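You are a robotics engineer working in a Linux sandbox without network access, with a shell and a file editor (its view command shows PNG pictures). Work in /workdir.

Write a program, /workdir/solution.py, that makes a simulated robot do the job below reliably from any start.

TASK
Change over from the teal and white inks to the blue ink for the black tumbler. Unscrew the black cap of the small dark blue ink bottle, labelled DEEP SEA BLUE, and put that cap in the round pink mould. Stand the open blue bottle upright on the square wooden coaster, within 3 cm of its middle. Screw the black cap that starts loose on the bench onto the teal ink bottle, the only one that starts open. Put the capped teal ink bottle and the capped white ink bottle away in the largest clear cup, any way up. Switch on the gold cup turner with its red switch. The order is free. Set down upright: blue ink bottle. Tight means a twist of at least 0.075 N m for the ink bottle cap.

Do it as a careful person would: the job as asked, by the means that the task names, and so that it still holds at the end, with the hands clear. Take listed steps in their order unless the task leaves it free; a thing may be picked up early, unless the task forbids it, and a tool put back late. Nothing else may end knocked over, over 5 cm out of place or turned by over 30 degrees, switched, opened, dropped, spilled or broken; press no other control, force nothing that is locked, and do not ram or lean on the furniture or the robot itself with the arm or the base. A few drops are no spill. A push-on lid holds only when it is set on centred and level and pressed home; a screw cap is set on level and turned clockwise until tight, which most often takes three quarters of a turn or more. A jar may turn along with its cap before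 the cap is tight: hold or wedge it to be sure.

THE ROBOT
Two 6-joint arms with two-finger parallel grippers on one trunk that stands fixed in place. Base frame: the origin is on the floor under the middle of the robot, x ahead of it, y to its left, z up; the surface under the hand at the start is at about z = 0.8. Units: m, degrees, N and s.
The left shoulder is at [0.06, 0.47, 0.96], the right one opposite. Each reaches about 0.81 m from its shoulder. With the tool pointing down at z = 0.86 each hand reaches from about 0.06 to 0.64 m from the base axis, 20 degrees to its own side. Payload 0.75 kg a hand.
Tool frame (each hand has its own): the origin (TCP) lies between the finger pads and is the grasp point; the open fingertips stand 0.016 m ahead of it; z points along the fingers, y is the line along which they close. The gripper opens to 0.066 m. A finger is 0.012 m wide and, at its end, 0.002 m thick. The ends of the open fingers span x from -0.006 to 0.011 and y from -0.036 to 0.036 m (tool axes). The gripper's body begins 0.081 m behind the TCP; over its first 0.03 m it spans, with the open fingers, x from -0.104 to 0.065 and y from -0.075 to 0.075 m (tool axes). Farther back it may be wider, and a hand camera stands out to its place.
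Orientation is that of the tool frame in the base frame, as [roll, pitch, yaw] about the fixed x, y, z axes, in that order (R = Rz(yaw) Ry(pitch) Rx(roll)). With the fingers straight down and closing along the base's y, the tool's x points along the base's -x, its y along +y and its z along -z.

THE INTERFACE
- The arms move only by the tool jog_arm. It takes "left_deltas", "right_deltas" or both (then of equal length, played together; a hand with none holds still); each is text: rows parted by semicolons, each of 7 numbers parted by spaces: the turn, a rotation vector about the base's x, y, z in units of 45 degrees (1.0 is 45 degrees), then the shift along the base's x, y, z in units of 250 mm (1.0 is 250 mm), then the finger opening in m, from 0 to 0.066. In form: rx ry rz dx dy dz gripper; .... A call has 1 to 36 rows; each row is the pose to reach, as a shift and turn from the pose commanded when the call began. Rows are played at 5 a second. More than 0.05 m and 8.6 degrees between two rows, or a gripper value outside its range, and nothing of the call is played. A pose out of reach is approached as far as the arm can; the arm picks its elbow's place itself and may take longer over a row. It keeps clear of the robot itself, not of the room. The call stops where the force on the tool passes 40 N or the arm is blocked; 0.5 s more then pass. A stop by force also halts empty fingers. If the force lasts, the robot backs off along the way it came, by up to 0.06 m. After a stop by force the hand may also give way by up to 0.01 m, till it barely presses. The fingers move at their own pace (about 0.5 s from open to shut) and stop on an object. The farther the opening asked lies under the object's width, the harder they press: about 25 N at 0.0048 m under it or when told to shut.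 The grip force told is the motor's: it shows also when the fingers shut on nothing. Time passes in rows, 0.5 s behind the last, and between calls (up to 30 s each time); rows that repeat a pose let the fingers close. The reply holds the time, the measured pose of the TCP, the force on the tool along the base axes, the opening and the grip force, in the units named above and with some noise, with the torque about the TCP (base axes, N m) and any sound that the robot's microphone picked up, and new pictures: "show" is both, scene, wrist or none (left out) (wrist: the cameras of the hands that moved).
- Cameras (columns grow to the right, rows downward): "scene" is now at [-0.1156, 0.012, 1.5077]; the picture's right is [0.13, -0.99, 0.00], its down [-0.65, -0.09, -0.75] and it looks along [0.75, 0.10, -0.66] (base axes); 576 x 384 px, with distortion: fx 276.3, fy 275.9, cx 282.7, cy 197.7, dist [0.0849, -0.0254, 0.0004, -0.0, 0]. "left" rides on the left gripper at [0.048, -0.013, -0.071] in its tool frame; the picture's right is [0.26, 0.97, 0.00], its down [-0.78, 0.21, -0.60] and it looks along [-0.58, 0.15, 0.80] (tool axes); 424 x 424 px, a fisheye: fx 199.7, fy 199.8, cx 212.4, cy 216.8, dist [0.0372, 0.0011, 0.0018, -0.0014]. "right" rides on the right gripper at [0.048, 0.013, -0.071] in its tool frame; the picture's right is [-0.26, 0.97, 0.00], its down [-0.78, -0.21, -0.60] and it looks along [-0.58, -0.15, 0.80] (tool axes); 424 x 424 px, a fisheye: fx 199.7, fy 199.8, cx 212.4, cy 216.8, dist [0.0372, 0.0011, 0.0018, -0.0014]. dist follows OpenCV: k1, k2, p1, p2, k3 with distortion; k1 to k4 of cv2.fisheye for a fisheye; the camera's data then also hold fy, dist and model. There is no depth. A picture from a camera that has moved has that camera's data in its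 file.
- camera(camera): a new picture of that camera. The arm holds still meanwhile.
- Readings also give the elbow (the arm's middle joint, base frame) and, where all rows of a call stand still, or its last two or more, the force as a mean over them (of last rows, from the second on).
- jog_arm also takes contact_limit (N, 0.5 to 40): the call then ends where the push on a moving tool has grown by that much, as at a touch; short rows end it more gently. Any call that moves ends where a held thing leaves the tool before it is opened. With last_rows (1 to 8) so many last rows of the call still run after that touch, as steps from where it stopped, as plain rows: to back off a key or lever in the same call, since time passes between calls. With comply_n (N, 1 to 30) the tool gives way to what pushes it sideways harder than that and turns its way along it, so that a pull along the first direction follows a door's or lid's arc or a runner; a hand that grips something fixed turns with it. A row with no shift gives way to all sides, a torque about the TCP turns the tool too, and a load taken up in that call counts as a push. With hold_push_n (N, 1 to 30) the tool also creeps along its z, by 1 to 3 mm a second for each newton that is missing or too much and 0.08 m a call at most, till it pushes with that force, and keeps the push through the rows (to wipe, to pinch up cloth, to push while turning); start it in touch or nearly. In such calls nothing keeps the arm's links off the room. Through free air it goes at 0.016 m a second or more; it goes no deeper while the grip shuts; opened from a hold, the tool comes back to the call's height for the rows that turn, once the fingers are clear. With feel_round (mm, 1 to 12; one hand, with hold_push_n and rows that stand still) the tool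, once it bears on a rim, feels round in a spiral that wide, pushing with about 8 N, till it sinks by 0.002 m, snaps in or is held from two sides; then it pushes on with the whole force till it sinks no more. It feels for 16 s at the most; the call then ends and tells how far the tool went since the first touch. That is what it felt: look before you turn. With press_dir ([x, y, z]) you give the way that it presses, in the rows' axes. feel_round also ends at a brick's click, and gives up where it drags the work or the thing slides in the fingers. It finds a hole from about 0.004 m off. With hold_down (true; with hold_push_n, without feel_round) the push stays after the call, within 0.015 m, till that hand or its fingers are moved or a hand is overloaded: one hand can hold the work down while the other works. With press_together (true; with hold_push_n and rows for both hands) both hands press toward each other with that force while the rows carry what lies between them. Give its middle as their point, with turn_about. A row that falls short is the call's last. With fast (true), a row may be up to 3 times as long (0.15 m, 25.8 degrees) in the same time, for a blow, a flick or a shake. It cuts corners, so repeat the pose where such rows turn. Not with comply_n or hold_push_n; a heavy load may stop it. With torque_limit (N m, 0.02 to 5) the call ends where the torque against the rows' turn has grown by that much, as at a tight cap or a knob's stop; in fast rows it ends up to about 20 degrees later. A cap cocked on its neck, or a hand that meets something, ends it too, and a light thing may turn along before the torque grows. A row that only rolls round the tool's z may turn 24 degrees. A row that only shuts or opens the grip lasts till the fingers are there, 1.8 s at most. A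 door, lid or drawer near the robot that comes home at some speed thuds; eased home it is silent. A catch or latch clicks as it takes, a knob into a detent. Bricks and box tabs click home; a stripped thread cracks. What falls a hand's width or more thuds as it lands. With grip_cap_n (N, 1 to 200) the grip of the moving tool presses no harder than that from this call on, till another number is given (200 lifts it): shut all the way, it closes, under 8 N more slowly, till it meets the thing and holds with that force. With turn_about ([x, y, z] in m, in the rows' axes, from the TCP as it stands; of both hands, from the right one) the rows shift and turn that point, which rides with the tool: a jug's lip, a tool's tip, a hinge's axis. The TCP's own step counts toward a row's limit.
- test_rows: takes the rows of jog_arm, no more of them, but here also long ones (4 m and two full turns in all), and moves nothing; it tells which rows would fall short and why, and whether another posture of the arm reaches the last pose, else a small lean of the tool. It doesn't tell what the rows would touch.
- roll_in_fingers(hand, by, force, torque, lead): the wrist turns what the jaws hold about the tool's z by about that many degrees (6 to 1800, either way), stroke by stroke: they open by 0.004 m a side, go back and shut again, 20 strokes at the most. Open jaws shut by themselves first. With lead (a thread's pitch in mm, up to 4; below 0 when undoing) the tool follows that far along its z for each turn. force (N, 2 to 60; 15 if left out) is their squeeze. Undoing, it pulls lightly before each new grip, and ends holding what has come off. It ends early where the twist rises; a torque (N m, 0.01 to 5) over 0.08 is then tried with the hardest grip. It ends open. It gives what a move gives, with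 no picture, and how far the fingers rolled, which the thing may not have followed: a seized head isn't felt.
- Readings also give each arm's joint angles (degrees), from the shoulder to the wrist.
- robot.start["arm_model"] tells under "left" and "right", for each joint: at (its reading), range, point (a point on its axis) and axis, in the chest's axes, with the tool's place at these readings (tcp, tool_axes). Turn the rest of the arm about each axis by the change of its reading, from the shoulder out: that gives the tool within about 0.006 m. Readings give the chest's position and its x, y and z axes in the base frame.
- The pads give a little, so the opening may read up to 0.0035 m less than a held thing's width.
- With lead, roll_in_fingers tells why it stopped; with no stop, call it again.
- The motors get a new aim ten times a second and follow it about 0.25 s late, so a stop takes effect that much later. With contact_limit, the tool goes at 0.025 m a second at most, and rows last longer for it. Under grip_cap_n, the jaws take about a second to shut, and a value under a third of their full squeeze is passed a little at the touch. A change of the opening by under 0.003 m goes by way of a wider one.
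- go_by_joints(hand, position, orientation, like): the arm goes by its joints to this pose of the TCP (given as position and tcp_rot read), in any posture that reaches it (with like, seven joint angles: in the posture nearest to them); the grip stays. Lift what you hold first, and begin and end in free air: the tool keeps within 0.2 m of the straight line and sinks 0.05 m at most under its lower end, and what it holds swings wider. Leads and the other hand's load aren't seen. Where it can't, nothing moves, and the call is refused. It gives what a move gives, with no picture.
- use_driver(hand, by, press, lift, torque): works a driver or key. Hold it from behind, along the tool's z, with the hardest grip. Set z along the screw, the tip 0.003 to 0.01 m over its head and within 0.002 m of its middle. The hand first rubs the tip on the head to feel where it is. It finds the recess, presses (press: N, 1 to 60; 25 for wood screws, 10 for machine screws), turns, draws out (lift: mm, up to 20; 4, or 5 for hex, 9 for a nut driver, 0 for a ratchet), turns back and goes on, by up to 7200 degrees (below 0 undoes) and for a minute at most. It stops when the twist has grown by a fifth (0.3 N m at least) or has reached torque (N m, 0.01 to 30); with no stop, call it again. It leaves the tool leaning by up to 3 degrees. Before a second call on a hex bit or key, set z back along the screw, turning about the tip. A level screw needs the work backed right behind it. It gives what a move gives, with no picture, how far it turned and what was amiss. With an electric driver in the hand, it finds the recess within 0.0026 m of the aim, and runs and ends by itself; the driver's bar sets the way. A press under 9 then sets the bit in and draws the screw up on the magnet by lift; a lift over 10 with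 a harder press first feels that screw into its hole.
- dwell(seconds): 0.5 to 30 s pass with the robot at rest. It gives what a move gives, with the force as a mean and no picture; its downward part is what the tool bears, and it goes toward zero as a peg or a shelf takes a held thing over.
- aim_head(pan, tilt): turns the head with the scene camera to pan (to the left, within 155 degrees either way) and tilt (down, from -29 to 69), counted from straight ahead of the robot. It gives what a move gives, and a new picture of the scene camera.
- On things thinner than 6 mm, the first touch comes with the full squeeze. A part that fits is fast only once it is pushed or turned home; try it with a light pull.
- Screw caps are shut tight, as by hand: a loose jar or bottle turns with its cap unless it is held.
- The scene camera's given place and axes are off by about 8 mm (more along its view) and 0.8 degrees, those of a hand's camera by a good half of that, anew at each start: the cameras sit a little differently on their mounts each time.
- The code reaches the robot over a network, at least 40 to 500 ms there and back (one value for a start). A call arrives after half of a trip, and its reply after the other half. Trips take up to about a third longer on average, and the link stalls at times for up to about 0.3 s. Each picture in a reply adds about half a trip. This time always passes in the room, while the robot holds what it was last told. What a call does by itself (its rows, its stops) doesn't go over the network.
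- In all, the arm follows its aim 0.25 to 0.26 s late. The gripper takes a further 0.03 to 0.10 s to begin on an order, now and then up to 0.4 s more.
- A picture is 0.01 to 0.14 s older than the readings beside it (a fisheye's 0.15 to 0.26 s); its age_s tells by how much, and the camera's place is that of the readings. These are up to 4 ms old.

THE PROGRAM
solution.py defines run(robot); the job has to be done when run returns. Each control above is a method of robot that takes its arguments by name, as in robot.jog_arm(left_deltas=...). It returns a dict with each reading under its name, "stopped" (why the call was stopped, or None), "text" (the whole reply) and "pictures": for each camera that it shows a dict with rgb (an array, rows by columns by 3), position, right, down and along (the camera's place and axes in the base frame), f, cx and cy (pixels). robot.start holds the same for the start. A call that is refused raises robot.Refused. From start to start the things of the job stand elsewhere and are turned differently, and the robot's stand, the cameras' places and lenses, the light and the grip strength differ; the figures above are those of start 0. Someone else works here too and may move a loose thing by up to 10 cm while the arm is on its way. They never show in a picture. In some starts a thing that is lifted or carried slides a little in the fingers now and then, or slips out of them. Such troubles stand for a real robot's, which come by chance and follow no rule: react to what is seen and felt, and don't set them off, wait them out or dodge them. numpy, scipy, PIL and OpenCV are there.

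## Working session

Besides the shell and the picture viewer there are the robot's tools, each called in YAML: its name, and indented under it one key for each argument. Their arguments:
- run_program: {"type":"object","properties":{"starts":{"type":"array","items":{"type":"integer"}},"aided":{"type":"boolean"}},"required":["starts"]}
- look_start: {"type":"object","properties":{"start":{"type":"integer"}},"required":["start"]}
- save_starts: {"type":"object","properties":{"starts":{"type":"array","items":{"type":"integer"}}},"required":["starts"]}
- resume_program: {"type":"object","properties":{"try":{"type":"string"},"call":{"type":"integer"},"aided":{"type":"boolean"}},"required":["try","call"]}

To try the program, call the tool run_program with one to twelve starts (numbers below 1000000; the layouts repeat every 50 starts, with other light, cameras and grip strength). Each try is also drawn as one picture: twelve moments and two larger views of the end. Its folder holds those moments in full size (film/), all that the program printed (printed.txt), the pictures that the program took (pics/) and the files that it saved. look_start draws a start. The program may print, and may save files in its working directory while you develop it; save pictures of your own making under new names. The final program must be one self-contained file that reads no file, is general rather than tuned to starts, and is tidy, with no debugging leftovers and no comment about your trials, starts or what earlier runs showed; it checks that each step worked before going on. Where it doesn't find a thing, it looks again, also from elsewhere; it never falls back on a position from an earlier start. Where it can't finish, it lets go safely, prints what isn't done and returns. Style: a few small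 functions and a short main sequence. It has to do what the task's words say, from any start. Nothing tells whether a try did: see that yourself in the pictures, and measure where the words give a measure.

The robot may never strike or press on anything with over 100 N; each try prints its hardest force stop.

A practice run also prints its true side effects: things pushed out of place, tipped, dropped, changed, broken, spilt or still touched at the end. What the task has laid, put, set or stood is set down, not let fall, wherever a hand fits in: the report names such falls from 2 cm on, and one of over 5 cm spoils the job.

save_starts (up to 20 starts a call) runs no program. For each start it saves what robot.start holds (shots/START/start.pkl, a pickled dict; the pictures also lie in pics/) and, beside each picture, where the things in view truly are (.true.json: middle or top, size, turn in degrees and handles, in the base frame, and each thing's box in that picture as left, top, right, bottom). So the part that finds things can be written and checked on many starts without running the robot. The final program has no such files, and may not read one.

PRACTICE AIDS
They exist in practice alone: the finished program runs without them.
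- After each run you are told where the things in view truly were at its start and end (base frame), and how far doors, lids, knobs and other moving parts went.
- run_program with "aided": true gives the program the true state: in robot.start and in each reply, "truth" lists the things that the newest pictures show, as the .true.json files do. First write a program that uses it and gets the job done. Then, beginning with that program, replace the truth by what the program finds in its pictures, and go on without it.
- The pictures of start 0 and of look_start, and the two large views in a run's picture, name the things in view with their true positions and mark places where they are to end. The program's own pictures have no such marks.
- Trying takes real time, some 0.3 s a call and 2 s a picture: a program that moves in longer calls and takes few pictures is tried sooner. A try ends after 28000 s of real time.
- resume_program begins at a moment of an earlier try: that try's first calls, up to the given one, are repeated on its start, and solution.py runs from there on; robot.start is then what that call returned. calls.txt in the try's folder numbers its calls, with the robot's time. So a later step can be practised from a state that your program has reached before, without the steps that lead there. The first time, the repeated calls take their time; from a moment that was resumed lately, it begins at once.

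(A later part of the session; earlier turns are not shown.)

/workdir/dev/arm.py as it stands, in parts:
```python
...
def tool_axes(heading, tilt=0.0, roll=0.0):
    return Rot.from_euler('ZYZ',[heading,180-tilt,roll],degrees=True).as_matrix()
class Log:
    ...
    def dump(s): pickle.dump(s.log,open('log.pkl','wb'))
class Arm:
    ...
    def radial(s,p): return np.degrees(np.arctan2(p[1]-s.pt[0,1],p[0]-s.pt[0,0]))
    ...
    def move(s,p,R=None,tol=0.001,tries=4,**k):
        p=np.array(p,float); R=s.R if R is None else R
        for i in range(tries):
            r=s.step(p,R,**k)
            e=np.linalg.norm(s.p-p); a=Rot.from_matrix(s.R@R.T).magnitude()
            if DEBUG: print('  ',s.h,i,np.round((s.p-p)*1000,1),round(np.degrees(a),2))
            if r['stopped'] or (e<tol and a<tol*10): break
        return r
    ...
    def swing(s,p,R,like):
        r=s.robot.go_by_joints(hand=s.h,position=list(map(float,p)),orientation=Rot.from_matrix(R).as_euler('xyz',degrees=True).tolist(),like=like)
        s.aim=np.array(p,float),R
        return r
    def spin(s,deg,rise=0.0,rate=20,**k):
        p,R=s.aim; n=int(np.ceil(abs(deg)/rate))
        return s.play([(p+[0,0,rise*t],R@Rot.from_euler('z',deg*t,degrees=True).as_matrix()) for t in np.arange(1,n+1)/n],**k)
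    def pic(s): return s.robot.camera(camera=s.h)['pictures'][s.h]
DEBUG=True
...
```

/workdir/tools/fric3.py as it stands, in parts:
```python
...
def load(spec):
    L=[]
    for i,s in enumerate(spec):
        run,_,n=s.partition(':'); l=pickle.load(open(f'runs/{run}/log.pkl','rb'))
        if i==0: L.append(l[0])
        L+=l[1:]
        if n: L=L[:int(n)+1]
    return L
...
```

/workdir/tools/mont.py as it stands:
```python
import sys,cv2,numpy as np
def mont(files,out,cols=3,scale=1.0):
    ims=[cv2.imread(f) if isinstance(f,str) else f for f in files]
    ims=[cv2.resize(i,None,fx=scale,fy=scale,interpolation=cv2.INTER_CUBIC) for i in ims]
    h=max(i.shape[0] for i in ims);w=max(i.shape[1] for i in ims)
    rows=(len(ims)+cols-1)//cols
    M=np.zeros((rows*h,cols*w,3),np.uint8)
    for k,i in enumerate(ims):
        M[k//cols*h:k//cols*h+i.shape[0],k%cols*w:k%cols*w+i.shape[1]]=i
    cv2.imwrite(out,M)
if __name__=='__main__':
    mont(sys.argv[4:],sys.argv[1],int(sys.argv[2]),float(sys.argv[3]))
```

run_program:
  starts: [2,3]

```text
start 2: the program ran to its end; ended at 88 s after 44 calls; force stops 0; side effects: none; picture: runs/011_start2/film.png
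truly, at the start (base frame, m): blue ink bottle middle [0.3, -0.1, 0.843], turned -90.0 degrees; coaster mould middle [0.255, -0.237, 0.807], turned -176.0 degrees; wooden coaster middle [0.414, -0.278, 0.806], turned 74.0 degrees; teal ink bottle middle [0.444, 0.056, 0.843], turned 59.0 degrees; large mixing cup middle [0.401, 0.185, 0.845], turned -41.0 degrees; white ink bottle middle [0.3, 0.25, 0.843], turned -90.0 degrees; turner switch middle [0.65, 0.254, 0.941], turned to -12.0 degrees (shut -12.0, open 12.0); ink bottle cap middle [0.3, 0.25, 0.873], turned -90.0 degrees; ink bottle cap middle [0.32, 0.13, 0.817], turned -90.0 degrees; ink bottle cap middle [0.596, -0.479, 0.873], turned -91.0 degrees; ink bottle cap middle [0.596, -0.429, 0.873], turned -69.0 degrees; ink bottle cap middle [0.597, -0.373, 0.873], turned -89.0 degrees; ink bottle cap middle [0.3, -0.1, 0.873], turned -90.0 degrees; mixing cup middle [0.515, 0.37, 0.833], turned -94.0 degrees; yellow ink bottle middle [0.596, -0.479, 0.843], turned -91.0 degrees; orange ink bottle middle [0.596, -0.429, 0.843], turned -69.0 degrees
truly, at the end (base frame, m): blue ink bottle middle [0.3, -0.1, 0.843], turned -90.0 degrees; coaster mould middle [0.255, -0.237, 0.807], turned -176.0 degrees; wooden coaster middle [0.414, -0.278, 0.806], turned 74.0 degrees; teal ink bottle middle [0.444, 0.056, 0.843], turned 59.0 degrees; large mixing cup middle [0.401, 0.185, 0.845], turned -41.0 degrees; white ink bottle middle [0.3, 0.25, 0.843], turned -90.0 degrees; turner switch middle [0.65, 0.254, 0.941], turned to -12.0 degrees (shut -12.0, open 12.0); ink bottle cap middle [0.3, 0.25, 0.873], turned -90.0 degrees; ink bottle cap middle [0.3, -0.1, 0.873], turned -90.0 degrees; ink bottle cap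 middle [0.32, 0.13, 0.817], turned -90.0 degrees; mixing cup middle [0.515, 0.37, 0.833], turned -94.0 degrees; drive socket middle [0.65, 0.203, 0.896], turned to 0.0 degrees (shut 0.0, open 360.0); ink bottle cap middle [0.597, -0.373, 0.873], turned -89.0 degrees; mixing cup middle [0.525, 0.455, 0.833], turned -108.0 degrees; cup turner middle [0.649, 0.133, 0.869], turned -90.0 degrees; ink bottle cap middle [0.596, -0.429, 0.873], turned -69.0 degrees
truly, parts that move: turner switch turns from -12 (shut) to 12 (open) degrees: -12 at the start, -12 to -12 on the way, -12 at the end; drive socket turns from 0 (shut) to 360 (open) degrees: 0 at the start, 0 to 0 on the way, 0 at the end
0.09] slack [0.85 0.33] sag [-0.6  -0.55]
   left 0 [ 0.4 -0.7 -5. ] 0.52
     dq [ 0.02 -2.2   8.82 -0.1  -7.12  0.09] miss [-0.01 -1.88  0.38  0.   -0.1   0.07] slack [0.61 0.23] sag [-0.84 -0.45]
   left 0 [  0.5  -0.8 -15.8] 1.6
     dq [-0.01 -1.99  1.53  0.   -1.14  0.07] miss [-0.01  0.1  -0.5   0.    0.3   0.08] slack [1.27 0.37] sag [-1.5  -0.32]
   left 0 [-0.4  0.4 -1.7] 0.13
     dq [-0.17  0.51 -1.25  0.    0.64 -0.09] miss [ 0.1   0.3  -0.52 -0.1   0.22  0.08] slack [1.24 0.19] sag [-1.46 -0.49]
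   left 0 [-0.1  1.1  0.1] 0.1
     dq [-0.03 -0.21  0.4  -0.1  -0.19 -0.05] miss [-0.03 -0.27  0.2  -0.1  -0.03 -0.05] slack [1.34 0.37] sag [-1.36 -0.68]
   left 0 [-0.1 -0.8 -1.5] 0.14
     dq [ 0.06 -0.47  0.57 -0.1  -0.19  0.03] miss [-0.03 -0.41 -0.09  0.1   0.19  0.05] slack [1.44 0.44] sag [-1.45 -0.61]
   left 0 [ 0.3 -0.3 -4.3] 0.33
     dq [ 0.03 -0.16 -0.54  0.1   0.4   0.12] miss [ 0.06  0.42  0.28 -0.2  -0.3   0.14] slack [1.58 0.41] sag [-1.6  -0.64]
   left 0 [-0.2  0.1  5.4] 0.45
     dq [ 0.06  0.38  0.72 -0.2  -0.71  0.14] miss [-0.15 -0.33  0.46 -0.   -0.43 -0.17] slack [1.43 0.32] sag [-1.45 -0.54]
   left 0 [-1.1 -0.9 -0.7] 0.3
     dq [-0.15 -0.24 -0.66 -0.    0.6  -0.17] miss [-0.   -0.2   0.57 -0.    0.03 -0.12] slack [1.32 0.48] sag [-1.57 -0.38]
   left 0 [ 1.2 -1.5  1.1] 0.42
     dq [-0.   -0.29  1.69 -0.   -1.   -0.12] miss [ 0.02  0.09 -0.19 -0.    0.3  -0.1 ] slack [1.39 0.28] sag [-1.64 -0.18]
   left 0 [ 0.4 -0.2 -0.1] 0.23
     dq [-0.79  2.25 -4.1  -0.    2.05 -0.91] miss [ 0.1  -0.05 -0.47 -0.09  0.02 -0.02] slack [1.36 0.21] sag [-1.6  -0.24]
   left 0 [-0.4  1.5 -2.9] 0.52
     dq [ 0.14 -1.5   2.17 -0.09 -1.17  0.02] miss [ 0.1   0.12  0.03  0.   -0.25 -0.02] slack [1.34 0.38] sag [-1.62 -0.41]
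   left 0 [0.2 1.2 1.3] 0.15
     dq [ 0.1   0.56 -3.65  0.    2.99 -0.02] miss [ 0.02 -0.48  0.61  0.   -0.23  0.01] slack [1.3  0.39] sag [-1.58 -0.4 ]
   left 0 [ 0.9 -0.7 -1.4] 0.1
     dq [ 0.02 -0.92  4.28  0.   -3.46  0.01] miss [-0.01 -0.19  0.26 -0.    0.02 -0.03] slack [1.13 0.17] sag [-1.74 -0.19]
   left 0 [ 0.5 -0.8 -0.4] 0.1
     dq [ 0.   -0.65  1.1  -0.   -0.35 -0.02] miss [ 0.05 -0.09 -0.08 -0.1   0.07  0.03] slack [1.19 0.27] sag [-1.81 -0.1 ]
   left 0 [ 0.1  0.1 -1.3] 0.14
     dq [-0.1  -0.13 -0.01 -0.1   0.04 -0.12] miss [-0.1   0.31 -0.23 -0.01  0.22 -0.11] slack [1.23 0.24] sag [-1.84 -0.13]
   left 0 [-0.7 -0.6  1.7] 0.3
creep [0.  0.2 0.6]
spin [0.2 0.3 0.9]
spin [0.1 0.7 1.6]
spin [0.  0.5 3.2]

start 3: the program ran to its end; ended at 80 s after 44 calls; force stops 0; side effects: none; picture: runs/011_start3/film.png
truly, at the start (base frame, m): blue ink bottle middle [0.35, -0.15, 0.843], turned -90.0 degrees; coaster mould middle [0.309, -0.4, 0.807], turned 133.0 degrees; wooden coaster middle [0.483, -0.348, 0.806], turned -8.0 degrees; teal ink bottle middle [0.489, 0.069, 0.843], turned -15.0 degrees; large mixing cup middle [0.453, 0.271, 0.845], turned 179.0 degrees; white ink bottle middle [0.35, 0.2, 0.843], turned -90.0 degrees; turner switch middle [0.7, 0.204, 0.941], turned to -12.0 degrees (shut -12.0, open 12.0); ink bottle cap middle [0.35, 0.2, 0.873], turned -90.0 degrees; ink bottle cap middle [0.37, 0.08, 0.817], turned -90.0 degrees; ink bottle cap middle [0.35, -0.15, 0.873], turned -90.0 degrees
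truly, at the end (base frame, m): blue ink bottle middle [0.35, -0.15, 0.843], turned -90.0 degrees; coaster mould middle [0.309, -0.4, 0.807], turned 133.0 degrees; wooden coaster middle [0.483, -0.348, 0.806], turned -8.0 degrees; teal ink bottle middle [0.489, 0.069, 0.843], turned -15.0 degrees; large mixing cup middle [0.453, 0.271, 0.845], turned 179.0 degrees; white ink bottle middle [0.35, 0.2, 0.843], turned -90.0 degrees; turner switch middle [0.7, 0.204, 0.941], turned to -12.0 degrees (shut -12.0, open 12.0); ink bottle cap middle [0.35, 0.2, 0.873], turned -90.0 degrees; ink bottle cap middle [0.35, -0.15, 0.873], turned -90.0 degrees; ink bottle cap middle [0.37, 0.08, 0.817], turned -90.0 degrees; mixing cup middle [0.565, 0.32, 0.833], turned -94.0 degrees; mixing cup middle [0.575, 0.405, 0.833], turned -108.0 degrees; drive socket middle [0.7, 0.153, 0.896], turned to 0.0 degrees (shut 0.0, open 360.0); cup turner middle [0.699, 0.083, 0.869], turned -90.0 degrees; ink bottle cap middle [0.647, -0.423, 0.873], turned -89.0 degrees
truly, parts that move: turner switch turns from -12 (shut) to 12 (open) degrees: -12 at the start, -12 to -12 on the way, -12 at the end; drive socket turns from 0 (shut) to 360 (open) degrees: 0 at the start, 0 to 0 on the way, 0 at the end
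k [0.85 0.33] sag [-0.6  -0.55]
   left 0 [ 0.6  0.5 -5.5] 0.64
     dq [ 0.05 -1.96  8.29  0.1  -6.93 -0.14] miss [ 0.08 -1.26 -0.05 -0.1   0.31  0.28] slack [0.7  0.42] sag [-0.75 -0.64]
   left 0 [  1.   -0.5 -12.2] 1.02
     dq [ 0.08 -1.37  1.1  -0.1  -0.73  0.28] miss [-0.09 -0.64  0.32  0.   -0.18  0.11] slack [1.14 0.4 ] sag [-1.2  -0.66]
   left 0 [-0.4 -0.9 -4.4] 0.54
     dq [-0.26 -0.23 -0.43  0.    0.16 -0.06] miss [ 0.05 -0.14  0.28 -0.1  -0.03  0.15] slack [1.36 0.52] sag [-1.42 -0.55]
   left 0 [ 0.6 -0.5  0.1] 0.17
     dq [-0.08 -0.65  1.2  -0.1  -0.45  0.01] miss [ 0.04  0.25 -0.29 -0.    0.24 -0.06] slack [1.41 0.42] sag [-1.47 -0.45]
   left 0 [0.2 0.3 0.8] 0.22
     dq [ 0.12  0.04  0.08 -0.    0.08  0.02] miss [-0.03 -0.41  0.43  0.   -0.52 -0.14] slack [1.33 0.32] sag [-1.39 -0.55]
   left 0 [-0.5  0.1 -1.6] 0.51
     dq [ 0.03 -0.16 -0.02  0.   -0.32 -0.07] miss [ 0.04 -0.16  0.37 -0.   -0.11 -0.06] slack [1.33 0.47] sag [-1.39 -0.4 ]
   left 0 [ 0.8 -0.4  0.4] 0.14
     dq [ 0.04 -0.19  0.81 -0.   -0.51 -0.06] miss [-0.01  0.19 -0.47 -0.    0.38  0.09] slack [1.38 0.47] sag [-1.44 -0.4 ]
   left 0 [-0.2  0.1 -0.7] 0.14
     dq [-0.01  0.28 -1.59 -0.    1.41  0.09] miss [ 0.   -0.27 -0.03  0.    0.1  -0.1 ] slack [1.32 0.3 ] sag [-1.38 -0.56]
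   left 0 [ 0.2 -0.2 -2.7] 0.22
     dq [ 0.   -0.36  1.09  0.   -0.93 -0.1 ] miss [-0.03 -0.12  0.03 -0.1   0.09 -0.13] slack [1.22 0.32] sag [-1.47 -0.57]
   left 0 [-0.2 -0.7 -1. ] 0.14
     dq [-0.84  2.04 -3.89 -0.1   1.85 -0.94] miss [ 0.06  0.04  0.03  0.1   0.04 -0.14] slack [1.27 0.32] sag [-1.51 -0.57]
   left 0 [0.8 0.4 0.5] 0.25
     dq [ 0.09 -1.42  2.68  0.1  -1.16 -0.1 ] miss [ 0.07 -0.06  0.18  0.   -0.12  0.17] slack [1.28 0.32] sag [-1.5  -0.56]
   left 0 [0.6 0.3 0.4] 0.1
     dq [ 0.07  0.38 -3.5   0.    3.11  0.17] miss [ 0.01 -0.37  0.39  0.   -0.22  0.11] slack [1.3  0.38] sag [-1.52 -0.49]
   left 0 [ 0.4 -0.3 -1.5] 0.22
     dq [ 0.01 -0.82  4.07  0.   -3.46  0.11] miss [ 0.02 -0.3  -0.11 -0.1   0.21  0.11] slack [1.17 0.24] sag [-1.65 -0.35]
   left 0 [ 0.1 -0.4 -3.4] 0.24
     dq [ 0.03 -0.76  0.73 -0.1  -0.17  0.12] miss [ 0.02  0.11  0.31 -0.   -0.12 -0.38] slack [1.27 0.2 ] sag [-1.76 -0.39]
   left 0 [ 0.5 -0.3  2.7] 0.5
     dq [-0.13  0.07  0.38 -0.   -0.16 -0.53] miss [-0.02 -0.23  0.03  0.11 -0.4  -0.02] slack [1.23 0.31] sag [-1.71 -0.29]
   left 0 [-0.7  1.1 -2. ] 0.61
creep [ 0.  -0.1  0.1]
spin [-0.2 -0.5  0. ]
spin [ 0.6 -1.   0. ]
spin [ 0.  -0.4  0. ]
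```

```bash
cd /workdir; for s in 2 3; do grep -v dq runs/011_start$s/printed.txt | tr '\n' '|' | sed 's/  */ /g; s/right 0//g; s/left 0//g'; echo; done
```

```text
swing e [ 0.2393 -0.1077 -0.7958 0.1025 -0.3966 -0.0486]|  [ 1. 0.7 -7.1] 0.81|  [ 1.2 0.3 -1.8] 0.32|  [ 0.9 0.2 -1.8] 0.12|  [0. 0.3 0.4] 0.15|  [-0.3 0.2 -1.2] 0.3|  [-0.1 -0.5 -1.6] 0.2|  [ 0. 0.1 -0.7] 0.11|  [-0.6 -0.7 -0.4] 0.2|  [-0.7 -0.7 1. ] 0.23|  [1.3 0.2 1.4] 0.29|  [0.2 0.4 1. ] 0.26|  [0.1 0.5 0.8] 0.36|  [-0.1 -0.4 -1.3] 0.39|  [-0.6 -0.8 -1.3] 0.2|  [ 0.6 -0. 0. ] 0.15|  [0.9 0.3 0.6] 0.32|creep [0.1 0.7 0.7]|spin [0. 0.8 0.8]|spin [-0.1 0.7 1.1]|spin [-0.3 0.7 1.2]|swing e [ 0.1506 -0.2131 -0.9473 -0.1121 -0.2387 -0.4751]|  [ 0.4 -0.7 -5. ] 0.52|  [ 0.5 -0.8 -15.8] 1.6|  [-0.4 0.4 -1.7] 0.13|  [-0.1 1.1 0.1] 0.1|  [-0.1 -0.8 -1.5] 0.14|  [ 0.3 -0.3 -4.3] 0.33|  [-0.2 0.1 5.4] 0.45|  [-1.1 -0.9 -0.7] 0.3|  [ 1.2 -1.5 1.1] 0.42|  [ 0.4 -0.2 -0.1] 0.23|  [-0.4 1.5 -2.9] 0.52|  [0.2 1.2 1.3] 0.15|  [ 0.9 -0.7 -1.4] 0.1|  [ 0.5 -0.8 -0.4] 0.1|  [ 0.1 0.1 -1.3] 0.14|  [-0.7 -0.6 1.7] 0.3|creep [0. 0.2 0.6]|spin [0.2 0.3 0.9]|spin [0.1 0.7 1.6]|spin [0. 0.5 3.2]|
swing e [ 0.1336 -0.1142 -0.7841 0.1031 -0.3016 -0.0341]|  [-0.1 1. -6.9] 0.91|  [ 0.6 0.6 -1.8] 0.23|  [0.7 1. 0.3] 0.21|  [ 0.2 1. -0.7] 0.16|  [ 0.5 0.2 -0.4] 0.19|  [ 0. -0.4 -1.8] 0.31|  [-0.5 -0.8 -0.8] 0.2|  [0. 0. 1.] 0.11|  [-0.6 -0.1 -1.5] 0.15|  [0.8 0.6 1.5] 0.21|  [-0.9 -1.1 0.4] 0.19|  [ 0. 0.8 -0.2] 0.06|  [-0.3 0.4 -1.4] 0.04|  [-0.4 -0. 0. ] 0.12|  [-0.1 -0.8 0.4] 0.12|  [-1.1 0.9 0.4] 0.21|creep [0.4 0.1 0.4]|spin [ 1.2 -0.2 0.3]|spin [ 1.2 -0.1 0.6]|spin [ 1.4 -0.2 0.6]|swing e [-0.191 -0.053 -0.5958 0.0969 0.0483 -0.2848]|  [ 0.6 0.5 -5.5] 0.64|  [ 1. -0.5 -12.2] 1.02|  [-0.4 -0.9 -4.4] 0.54|  [ 0.6 -0.5 0.1] 0.17|  [0.2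 0.3 0.8] 0.22|  [-0.5 0.1 -1.6] 0.51|  [ 0.8 -0.4 0.4] 0.14|  [-0.2 0.1 -0.7] 0.14|  [ 0.2 -0.2 -2.7] 0.22|  [-0.2 -0.7 -1. ] 0.14|  [0.8 0.4 0.5] 0.25|  [0.6 0.3 0.4] 0.1|  [ 0.4 -0.3 -1.5] 0.22|  [ 0.1 -0.4 -3.4] 0.24|  [ 0.5 -0.3 2.7] 0.5|  [-0.7 1.1 -2. ] 0.61|creep [ 0. -0.1 0.1]|spin [-0.2 -0.5 0. ]|spin [ 0.6 -1. 0. ]|spin [ 0. -0.4 0. ]|
```

```bash
cd /workdir
cat > dev/e9.py <<'E'
def run(robot):
    global DEBUG; DEBUG=0
    robot=Log(robot); L=Arm(robot,'left'); R=Arm(robot,'right')
    def T(n,loose=False):
        for nm,k,r in robot.log[::-1]:
            c=[t['centre'] for t in r.get('truth',[]) if t['name']==n and (not loose or t['centre'][2]<0.83)]
            if c: return np.array(c[0])
    def shot(a,tag):
        a.pic(); robot.log[-1][1]['tag']=tag
    def go(a,p,z,roll=0,tilt=0):
        p=np.array([p[0],p[1],z]); r=np.hypot(*(p-a.pt[0])[:2])
        a.move(p,tool_axes(a.radial(p),tilt,roll),tries=2,tol=0.002,pace=0.03)
    def series(a,name,p,z1,z2,z3):
        go(a,p,z1); shot(a,name+'_hi')
        go(a,p,z2); shot(a,name+'_0')
        a.spin(-90); shot(a,name+'_m'); a.spin(180); shot(a,name+'_p'); a.spin(-90)
        if z3: a.opening=0.05; go(a,p,z3); shot(a,name+'_lo')
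        a.opening=0.066; go(a,p,0.98)
    def park(a):
        p=np.array([0.30,a.pt[0,1],1.12]); a.swing(p,tool_axes(0),[0,-20,0,90,0,109,0])
    try:
        park(L); park(R); robot.aim_head(pan=0,tilt=52); robot.log[-1][1]['tag']='scene'
        go(R,[0.30,-0.22],1.05); shot(R,'survey')
        series(R,'blue',T('blue ink bottle'),1.0,0.92,0.875)
        go(R,T('coaster mould'),0.98); shot(R,'mould')
        go(R,T('wooden coaster'),0.98); shot(R,'coaster')
        t=T('teal ink bottle'); a=min((L,R),key=lambda a:np.hypot(*(t-a.pt[0])[:2]))
        if a is R: series(R,'teal',t,0.98,0.92,0)
        park(R)
        go(L,[0.30,0.22],1.05); shot(L,'survey')
        if a is L: series(L,'teal',t,0.98,0.92,0)
        series(L,'cap',T('ink bottle cap',True),0.98,0.91,0)
        series(L,'white',T('white ink bottle'),1.0,0.92,0)
        go(L,T('large mixing cup'),1.0); shot(L,'cup'); go(L,T('large mixing cup'),1.0,90); shot(L,'cup_p')
        s=T('turner switch'); go(L,s-[0.1,0,0],1.06,0,30); shot(L,'switch_far')
        go(L,s-[0.01,0,0],1.0,0,35); shot(L,'switch')
    finally: robot.dump()
E
cat dev/arm.py dev/e9.py > solution.py
```

```text
(no output)
```

run_program:
  starts: [1,5,12,26]
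  aided: true

```text
start 1: the program ran to its end; ended at 96 s after 73 calls; force stops 0; side effects: none; picture: runs/012_start1/film.png
truly, at the start (base frame, m): blue ink bottle middle [0.3, -0.1, 0.843], turned -90.0 degrees; coaster mould middle [0.306, -0.224, 0.807], turned 2.0 degrees; wooden coaster middle [0.448, -0.167, 0.806], turned 90.0 degrees; teal ink bottle middle [0.362, -0.01, 0.843], turned 66.0 degrees; large mixing cup middle [0.413, 0.185, 0.845], turned 74.0 degrees; white ink bottle middle [0.3, 0.25, 0.843], turned -90.0 degrees; turner switch middle [0.65, 0.254, 0.941], turned to -12.0 degrees (shut -12.0, open 12.0); ink bottle cap middle [0.3, 0.25, 0.873], turned -90.0 degrees; ink bottle cap middle [0.32, 0.13, 0.817], turned -90.0 degrees; ink bottle cap middle [0.596, -0.479, 0.873], turned -91.0 degrees; ink bottle cap middle [0.596, -0.429, 0.873], turned -69.0 degrees; ink bottle cap middle [0.597, -0.373, 0.873], turned -89.0 degrees; mixing cup middle [0.515, 0.37, 0.833], turned -94.0 degrees; ink bottle cap middle [0.3, -0.1, 0.873], turned -90.0 degrees; yellow ink bottle middle [0.596, -0.479, 0.843], turned -91.0 degrees; orange ink bottle middle [0.596, -0.429, 0.843], turned -69.0 degrees
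truly, at the end (base frame, m): blue ink bottle middle [0.3, -0.1, 0.843], turned -90.0 degrees; coaster mould middle [0.306, -0.224, 0.807], turned 2.0 degrees; wooden coaster middle [0.448, -0.167, 0.806], turned 90.0 degrees; teal ink bottle middle [0.362, -0.01, 0.843], turned 66.0 degrees; large mixing cup middle [0.456, 0.266, 0.845], turned 74.0 degrees; white ink bottle middle [0.3, 0.25, 0.843], turned -90.0 degrees; turner switch middle [0.65, 0.254, 0.941], turned to -12.0 degrees (shut -12.0, open 12.0); drive socket middle [0.65, 0.203, 0.896], turned to 0.0 degrees (shut 0.0, open 360.0); cup turner middle [0.649, 0.133, 0.869], turned -90.0 degrees; mixing cup middle [0.755, 0.35, 0.833], turned -81.0 degrees; mixing cup middle [0.515, 0.37, 0.833], turned -94.0 degrees; lid middle [0.889, 0.26, 0.933], turned -97.0 degrees; lid middle [0.882, 0.175, 0.933], turned -78.0 degrees; fast resin bottle middle [0.889, 0.26, 0.869], turned -97.0 degrees; mixing cup middle [0.525, 0.455, 0.833], turned -108.0 degrees; fast hardener bottle middle [0.882, 0.175, 0.869], turned -78.0 degrees
truly, parts that move: turner switch turns from -12 (shut) to 12 (open) degrees: -12 at the start, -12 to -12 on the way, -12 at the end; drive socket turns from 0 (shut) to 360 (open) degrees: 0 at the start, 0 to 0 on the way, 0 at the end

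start 5: the program ran to its end; ended at 103 s after 74 calls; force stops 0; side effects: none; picture: runs/012_start5/film.png
truly, at the start (base frame, m): blue ink bottle middle [0.3, -0.15, 0.843], turned -90.0 degrees; coaster mould middle [0.281, -0.427, 0.807], turned -15.0 degrees; wooden coaster middle [0.338, -0.241, 0.806], turned -87.0 degrees; teal ink bottle middle [0.424, -0.134, 0.843], turned 148.0 degrees; large mixing cup middle [0.33, 0.274, 0.845], turned 4.0 degrees; white ink bottle middle [0.3, 0.2, 0.843], turned -90.0 degrees; turner switch middle [0.65, 0.204, 0.941], turned to -12.0 degrees (shut -12.0, open 12.0); ink bottle cap middle [0.3, -0.15, 0.873], turned -90.0 degrees; ink bottle cap middle [0.3, 0.2, 0.873], turned -90.0 degrees; ink bottle cap middle [0.32, 0.08, 0.817], turned -90.0 degrees
truly, at the end (base frame, m): blue ink bottle middle [0.3, -0.15, 0.843], turned -90.0 degrees; coaster mould middle [0.281, -0.427, 0.807], turned -15.0 degrees; wooden coaster middle [0.338, -0.241, 0.806], turned -87.0 degrees; teal ink bottle middle [0.424, -0.134, 0.843], turned 148.0 degrees; large mixing cup middle [0.33, 0.274, 0.845], turned 4.0 degrees; white ink bottle middle [0.3, 0.2, 0.843], turned -90.0 degrees; turner switch middle [0.65, 0.204, 0.941], turned to -12.0 degrees (shut -12.0, open 12.0); drive socket middle [0.65, 0.153, 0.896], turned to 0.0 degrees (shut 0.0, open 360.0); cup turner middle [0.649, 0.083, 0.869], turned -90.0 degrees; mixing cup middle [0.755, 0.3, 0.833], turned -81.0 degrees; mixing cup middle [0.515, 0.32, 0.833], turned -94.0 degrees; lid middle [0.889, 0.21, 0.933], turned -97.0 degrees; lid middle [0.882, 0.125, 0.933], turned -78.0 degrees; fast resin bottle middle [0.889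, 0.21, 0.869], turned -97.0 degrees; fast hardener bottle middle [0.882, 0.125, 0.869], turned -78.0 degrees; mixing cup middle [0.525, 0.405, 0.833], turned -108.0 degrees
truly, parts that move: turner switch turns from -12 (shut) to 12 (open) degrees: -12 at the start, -12 to -12 on the way, -12 at the end; drive socket turns from 0 (shut) to 360 (open) degrees: 0 at the start, 0 to 0 on the way, 0 at the end

start 12: the program ran to its end; ended at 105 s after 73 calls; force stops 0; side effects: none; picture: runs/012_start12/film.png
truly, at the start (base frame, m): blue ink bottle middle [0.35, -0.15, 0.843], turned -90.0 degrees; coaster mould middle [0.421, -0.404, 0.807], turned 128.0 degrees; wooden coaster middle [0.475, -0.199, 0.806], turned -11.0 degrees; teal ink bottle middle [0.45, -0.083, 0.843], turned -130.0 degrees; large mixing cup middle [0.438, 0.083, 0.845], turned -92.0 degrees; white ink bottle middle [0.35, 0.2, 0.843], turned -90.0 degrees; turner switch middle [0.7, 0.204, 0.941], turned to -12.0 degrees (shut -12.0, open 12.0); ink bottle cap middle [0.35, -0.15, 0.873], turned -90.0 degrees; ink bottle cap middle [0.35, 0.2, 0.873], turned -90.0 degrees; ink bottle cap middle [0.37, 0.08, 0.817], turned -90.0 degrees
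truly, at the end (base frame, m): blue ink bottle middle [0.35, -0.15, 0.843], turned -90.0 degrees; coaster mould middle [0.421, -0.404, 0.807], turned 128.0 degrees; wooden coaster middle [0.475, -0.199, 0.806], turned -11.0 degrees; teal ink bottle middle [0.45, -0.083, 0.843], turned -130.0 degrees; large mixing cup middle [0.438, 0.083, 0.845], turned -92.0 degrees; white ink bottle middle [0.35, 0.2, 0.843], turned -90.0 degrees; turner switch middle [0.7, 0.204, 0.941], turned to -12.0 degrees (shut -12.0, open 12.0); drive socket middle [0.7, 0.153, 0.896], turned to 0.0 degrees (shut 0.0, open 360.0); cup turner middle [0.699, 0.083, 0.869], turned -90.0 degrees; mixing cup middle [0.805, 0.3, 0.833], turned -81.0 degrees; mixing cup middle [0.565, 0.32, 0.833], turned -94.0 degrees; lid middle [0.939, 0.21, 0.933], turned -97.0 degrees; lid middle [0.932, 0.125, 0.933], turned -78.0 degrees; fast resin bottle middle [0.939, 0.21, 0.869], turned -97.0 degrees; mixing cup middle [0.575, 0.405, 0.833], turned -108.0 degrees; fast hardener bottle middle [0.932, 0.125, 0.869], turned -78.0 degrees
truly, parts that move: turner switch turns from -12 (shut) to 12 (open) degrees: -12 at the start, -12 to -12 on the way, -12 at the end; drive socket turns from 0 (shut) to 360 (open) degrees: 0 at the start, 0 to 0 on the way, 0 at the end

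start 26: the program ran to its end; ended at 93 s after 72 calls; force stops 0; side effects: none; picture: runs/012_start26/film.png
truly, at the start (base frame, m): blue ink bottle middle [0.3, -0.1, 0.843], turned -90.0 degrees; coaster mould middle [0.255, -0.318, 0.807], turned 136.0 degrees; wooden coaster middle [0.438, -0.172, 0.806], turned -89.0 degrees; teal ink bottle middle [0.266, 0.098, 0.843], turned 150.0 degrees; large mixing cup middle [0.394, 0.165, 0.845], turned -173.0 degrees; white ink bottle middle [0.3, 0.25, 0.843], turned -90.0 degrees; turner switch middle [0.65, 0.254, 0.941], turned to -12.0 degrees (shut -12.0, open 12.0); ink bottle cap middle [0.3, 0.25, 0.873], turned -90.0 degrees; ink bottle cap middle [0.32, 0.13, 0.817], turned -90.0 degrees; mixing cup middle [0.515, 0.37, 0.833], turned -94.0 degrees; ink bottle cap middle [0.596, -0.479, 0.873], turned -91.0 degrees; ink bottle cap middle [0.596, -0.429, 0.873], turned -69.0 degrees; ink bottle cap middle [0.597, -0.373, 0.873], turned -89.0 degrees; mixing cup middle [0.525, 0.455, 0.833], turned -108.0 degrees; drive socket middle [0.65, 0.203, 0.896], turned to 0.0 degrees (shut 0.0, open 360.0); yellow ink bottle middle [0.596, -0.479, 0.843], turned -91.0 degrees
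truly, at the end (base frame, m): blue ink bottle middle [0.3, -0.1, 0.843], turned -90.0 degrees; coaster mould middle [0.255, -0.318, 0.807], turned 136.0 degrees; wooden coaster middle [0.438, -0.172, 0.806], turned -89.0 degrees; teal ink bottle middle [0.266, 0.098, 0.843], turned 150.0 degrees; large mixing cup middle [0.394, 0.165, 0.845], turned -173.0 degrees; white ink bottle middle [0.3, 0.25, 0.843], turned -90.0 degrees; turner switch middle [0.65, 0.254, 0.941], turned to -12.0 degrees (shut -12.0, open 12.0); drive socket middle [0.65, 0.203, 0.896], turned to 0.0 degrees (shut 0.0, open 360.0); cup turner middle [0.649, 0.133, 0.869], turned -90.0 degrees; mixing cup middle [0.755, 0.35, 0.833], turned -81.0 degrees; mixing cup middle [0.515, 0.37, 0.833], turned -94.0 degrees; lid middle [0.889, 0.26, 0.933], turned -97.0 degrees; lid middle [0.882, 0.175, 0.933], turned -78.0 degrees; mixing cup middle [0.525, 0.455, 0.833], turned -108.0 degrees; fast resin bottle middle [0.889, 0.26, 0.869], turned -97.0 degrees; fast hardener bottle middle [0.882, 0.175, 0.869], turned -78.0 degrees
truly, parts that move: turner switch turns from -12 (shut) to 12 (open) degrees: -12 at the start, -12 to -12 on the way, -12 at the end; drive socket turns from 0 (shut) to 360 (open) degrees: 0 at the start, 0 to 0 on the way, 0 at the end
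```

```bash
cd /workdir; cat > tools/data.py <<'E'
import pickle,glob,cv2,numpy as np,sys
sys.path.insert(0,'/workdir/tools')
from mont import mont
from scipy.spatial.transform import Rotation as Rot
def shots(run):
    L=pickle.load(open(f'/workdir/runs/{run}/log.pkl','rb')); now={}; out={}; known={}
    for i,(n,k,r) in enumerate(L):
        now.update(r)
        for t in r.get('truth',[]):
            nm=t['name']
            if nm=='ink bottle cap':
                if t['centre'][2]<0.83: nm='cap'
                else: continue
            known[nm]=t
        if 'tag' in k:
            c=k.get('camera','scene'); tag=k['tag']+('_'+c[0] if k['tag']=='survey' else '')
            out[tag]=dict(pic=r['pictures'][c],cam=c,now=dict(now),truth=dict(known),i=i)
    return out
def bgr(s): return s['pic']['rgb'][:,:,::-1].copy()
E
python3 - <<'E'
import sys; sys.path.insert(0,'/workdir/tools')
from data import *
ims=[]
for s in [1,5,12,26]:
    S=shots(f'012_start{s}')
    for t in ['blue_0','blue_p','blue_lo','teal_0','teal_m','teal_p','cap_0','white_0','white_m']:
        ims.append(bgr(S[t])[(110 if t=='blue_lo' else 85):,147:277][:150])
mont(ims,'/workdir/view/a.png',9,1.65)
E
```

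```text
(no output)
```

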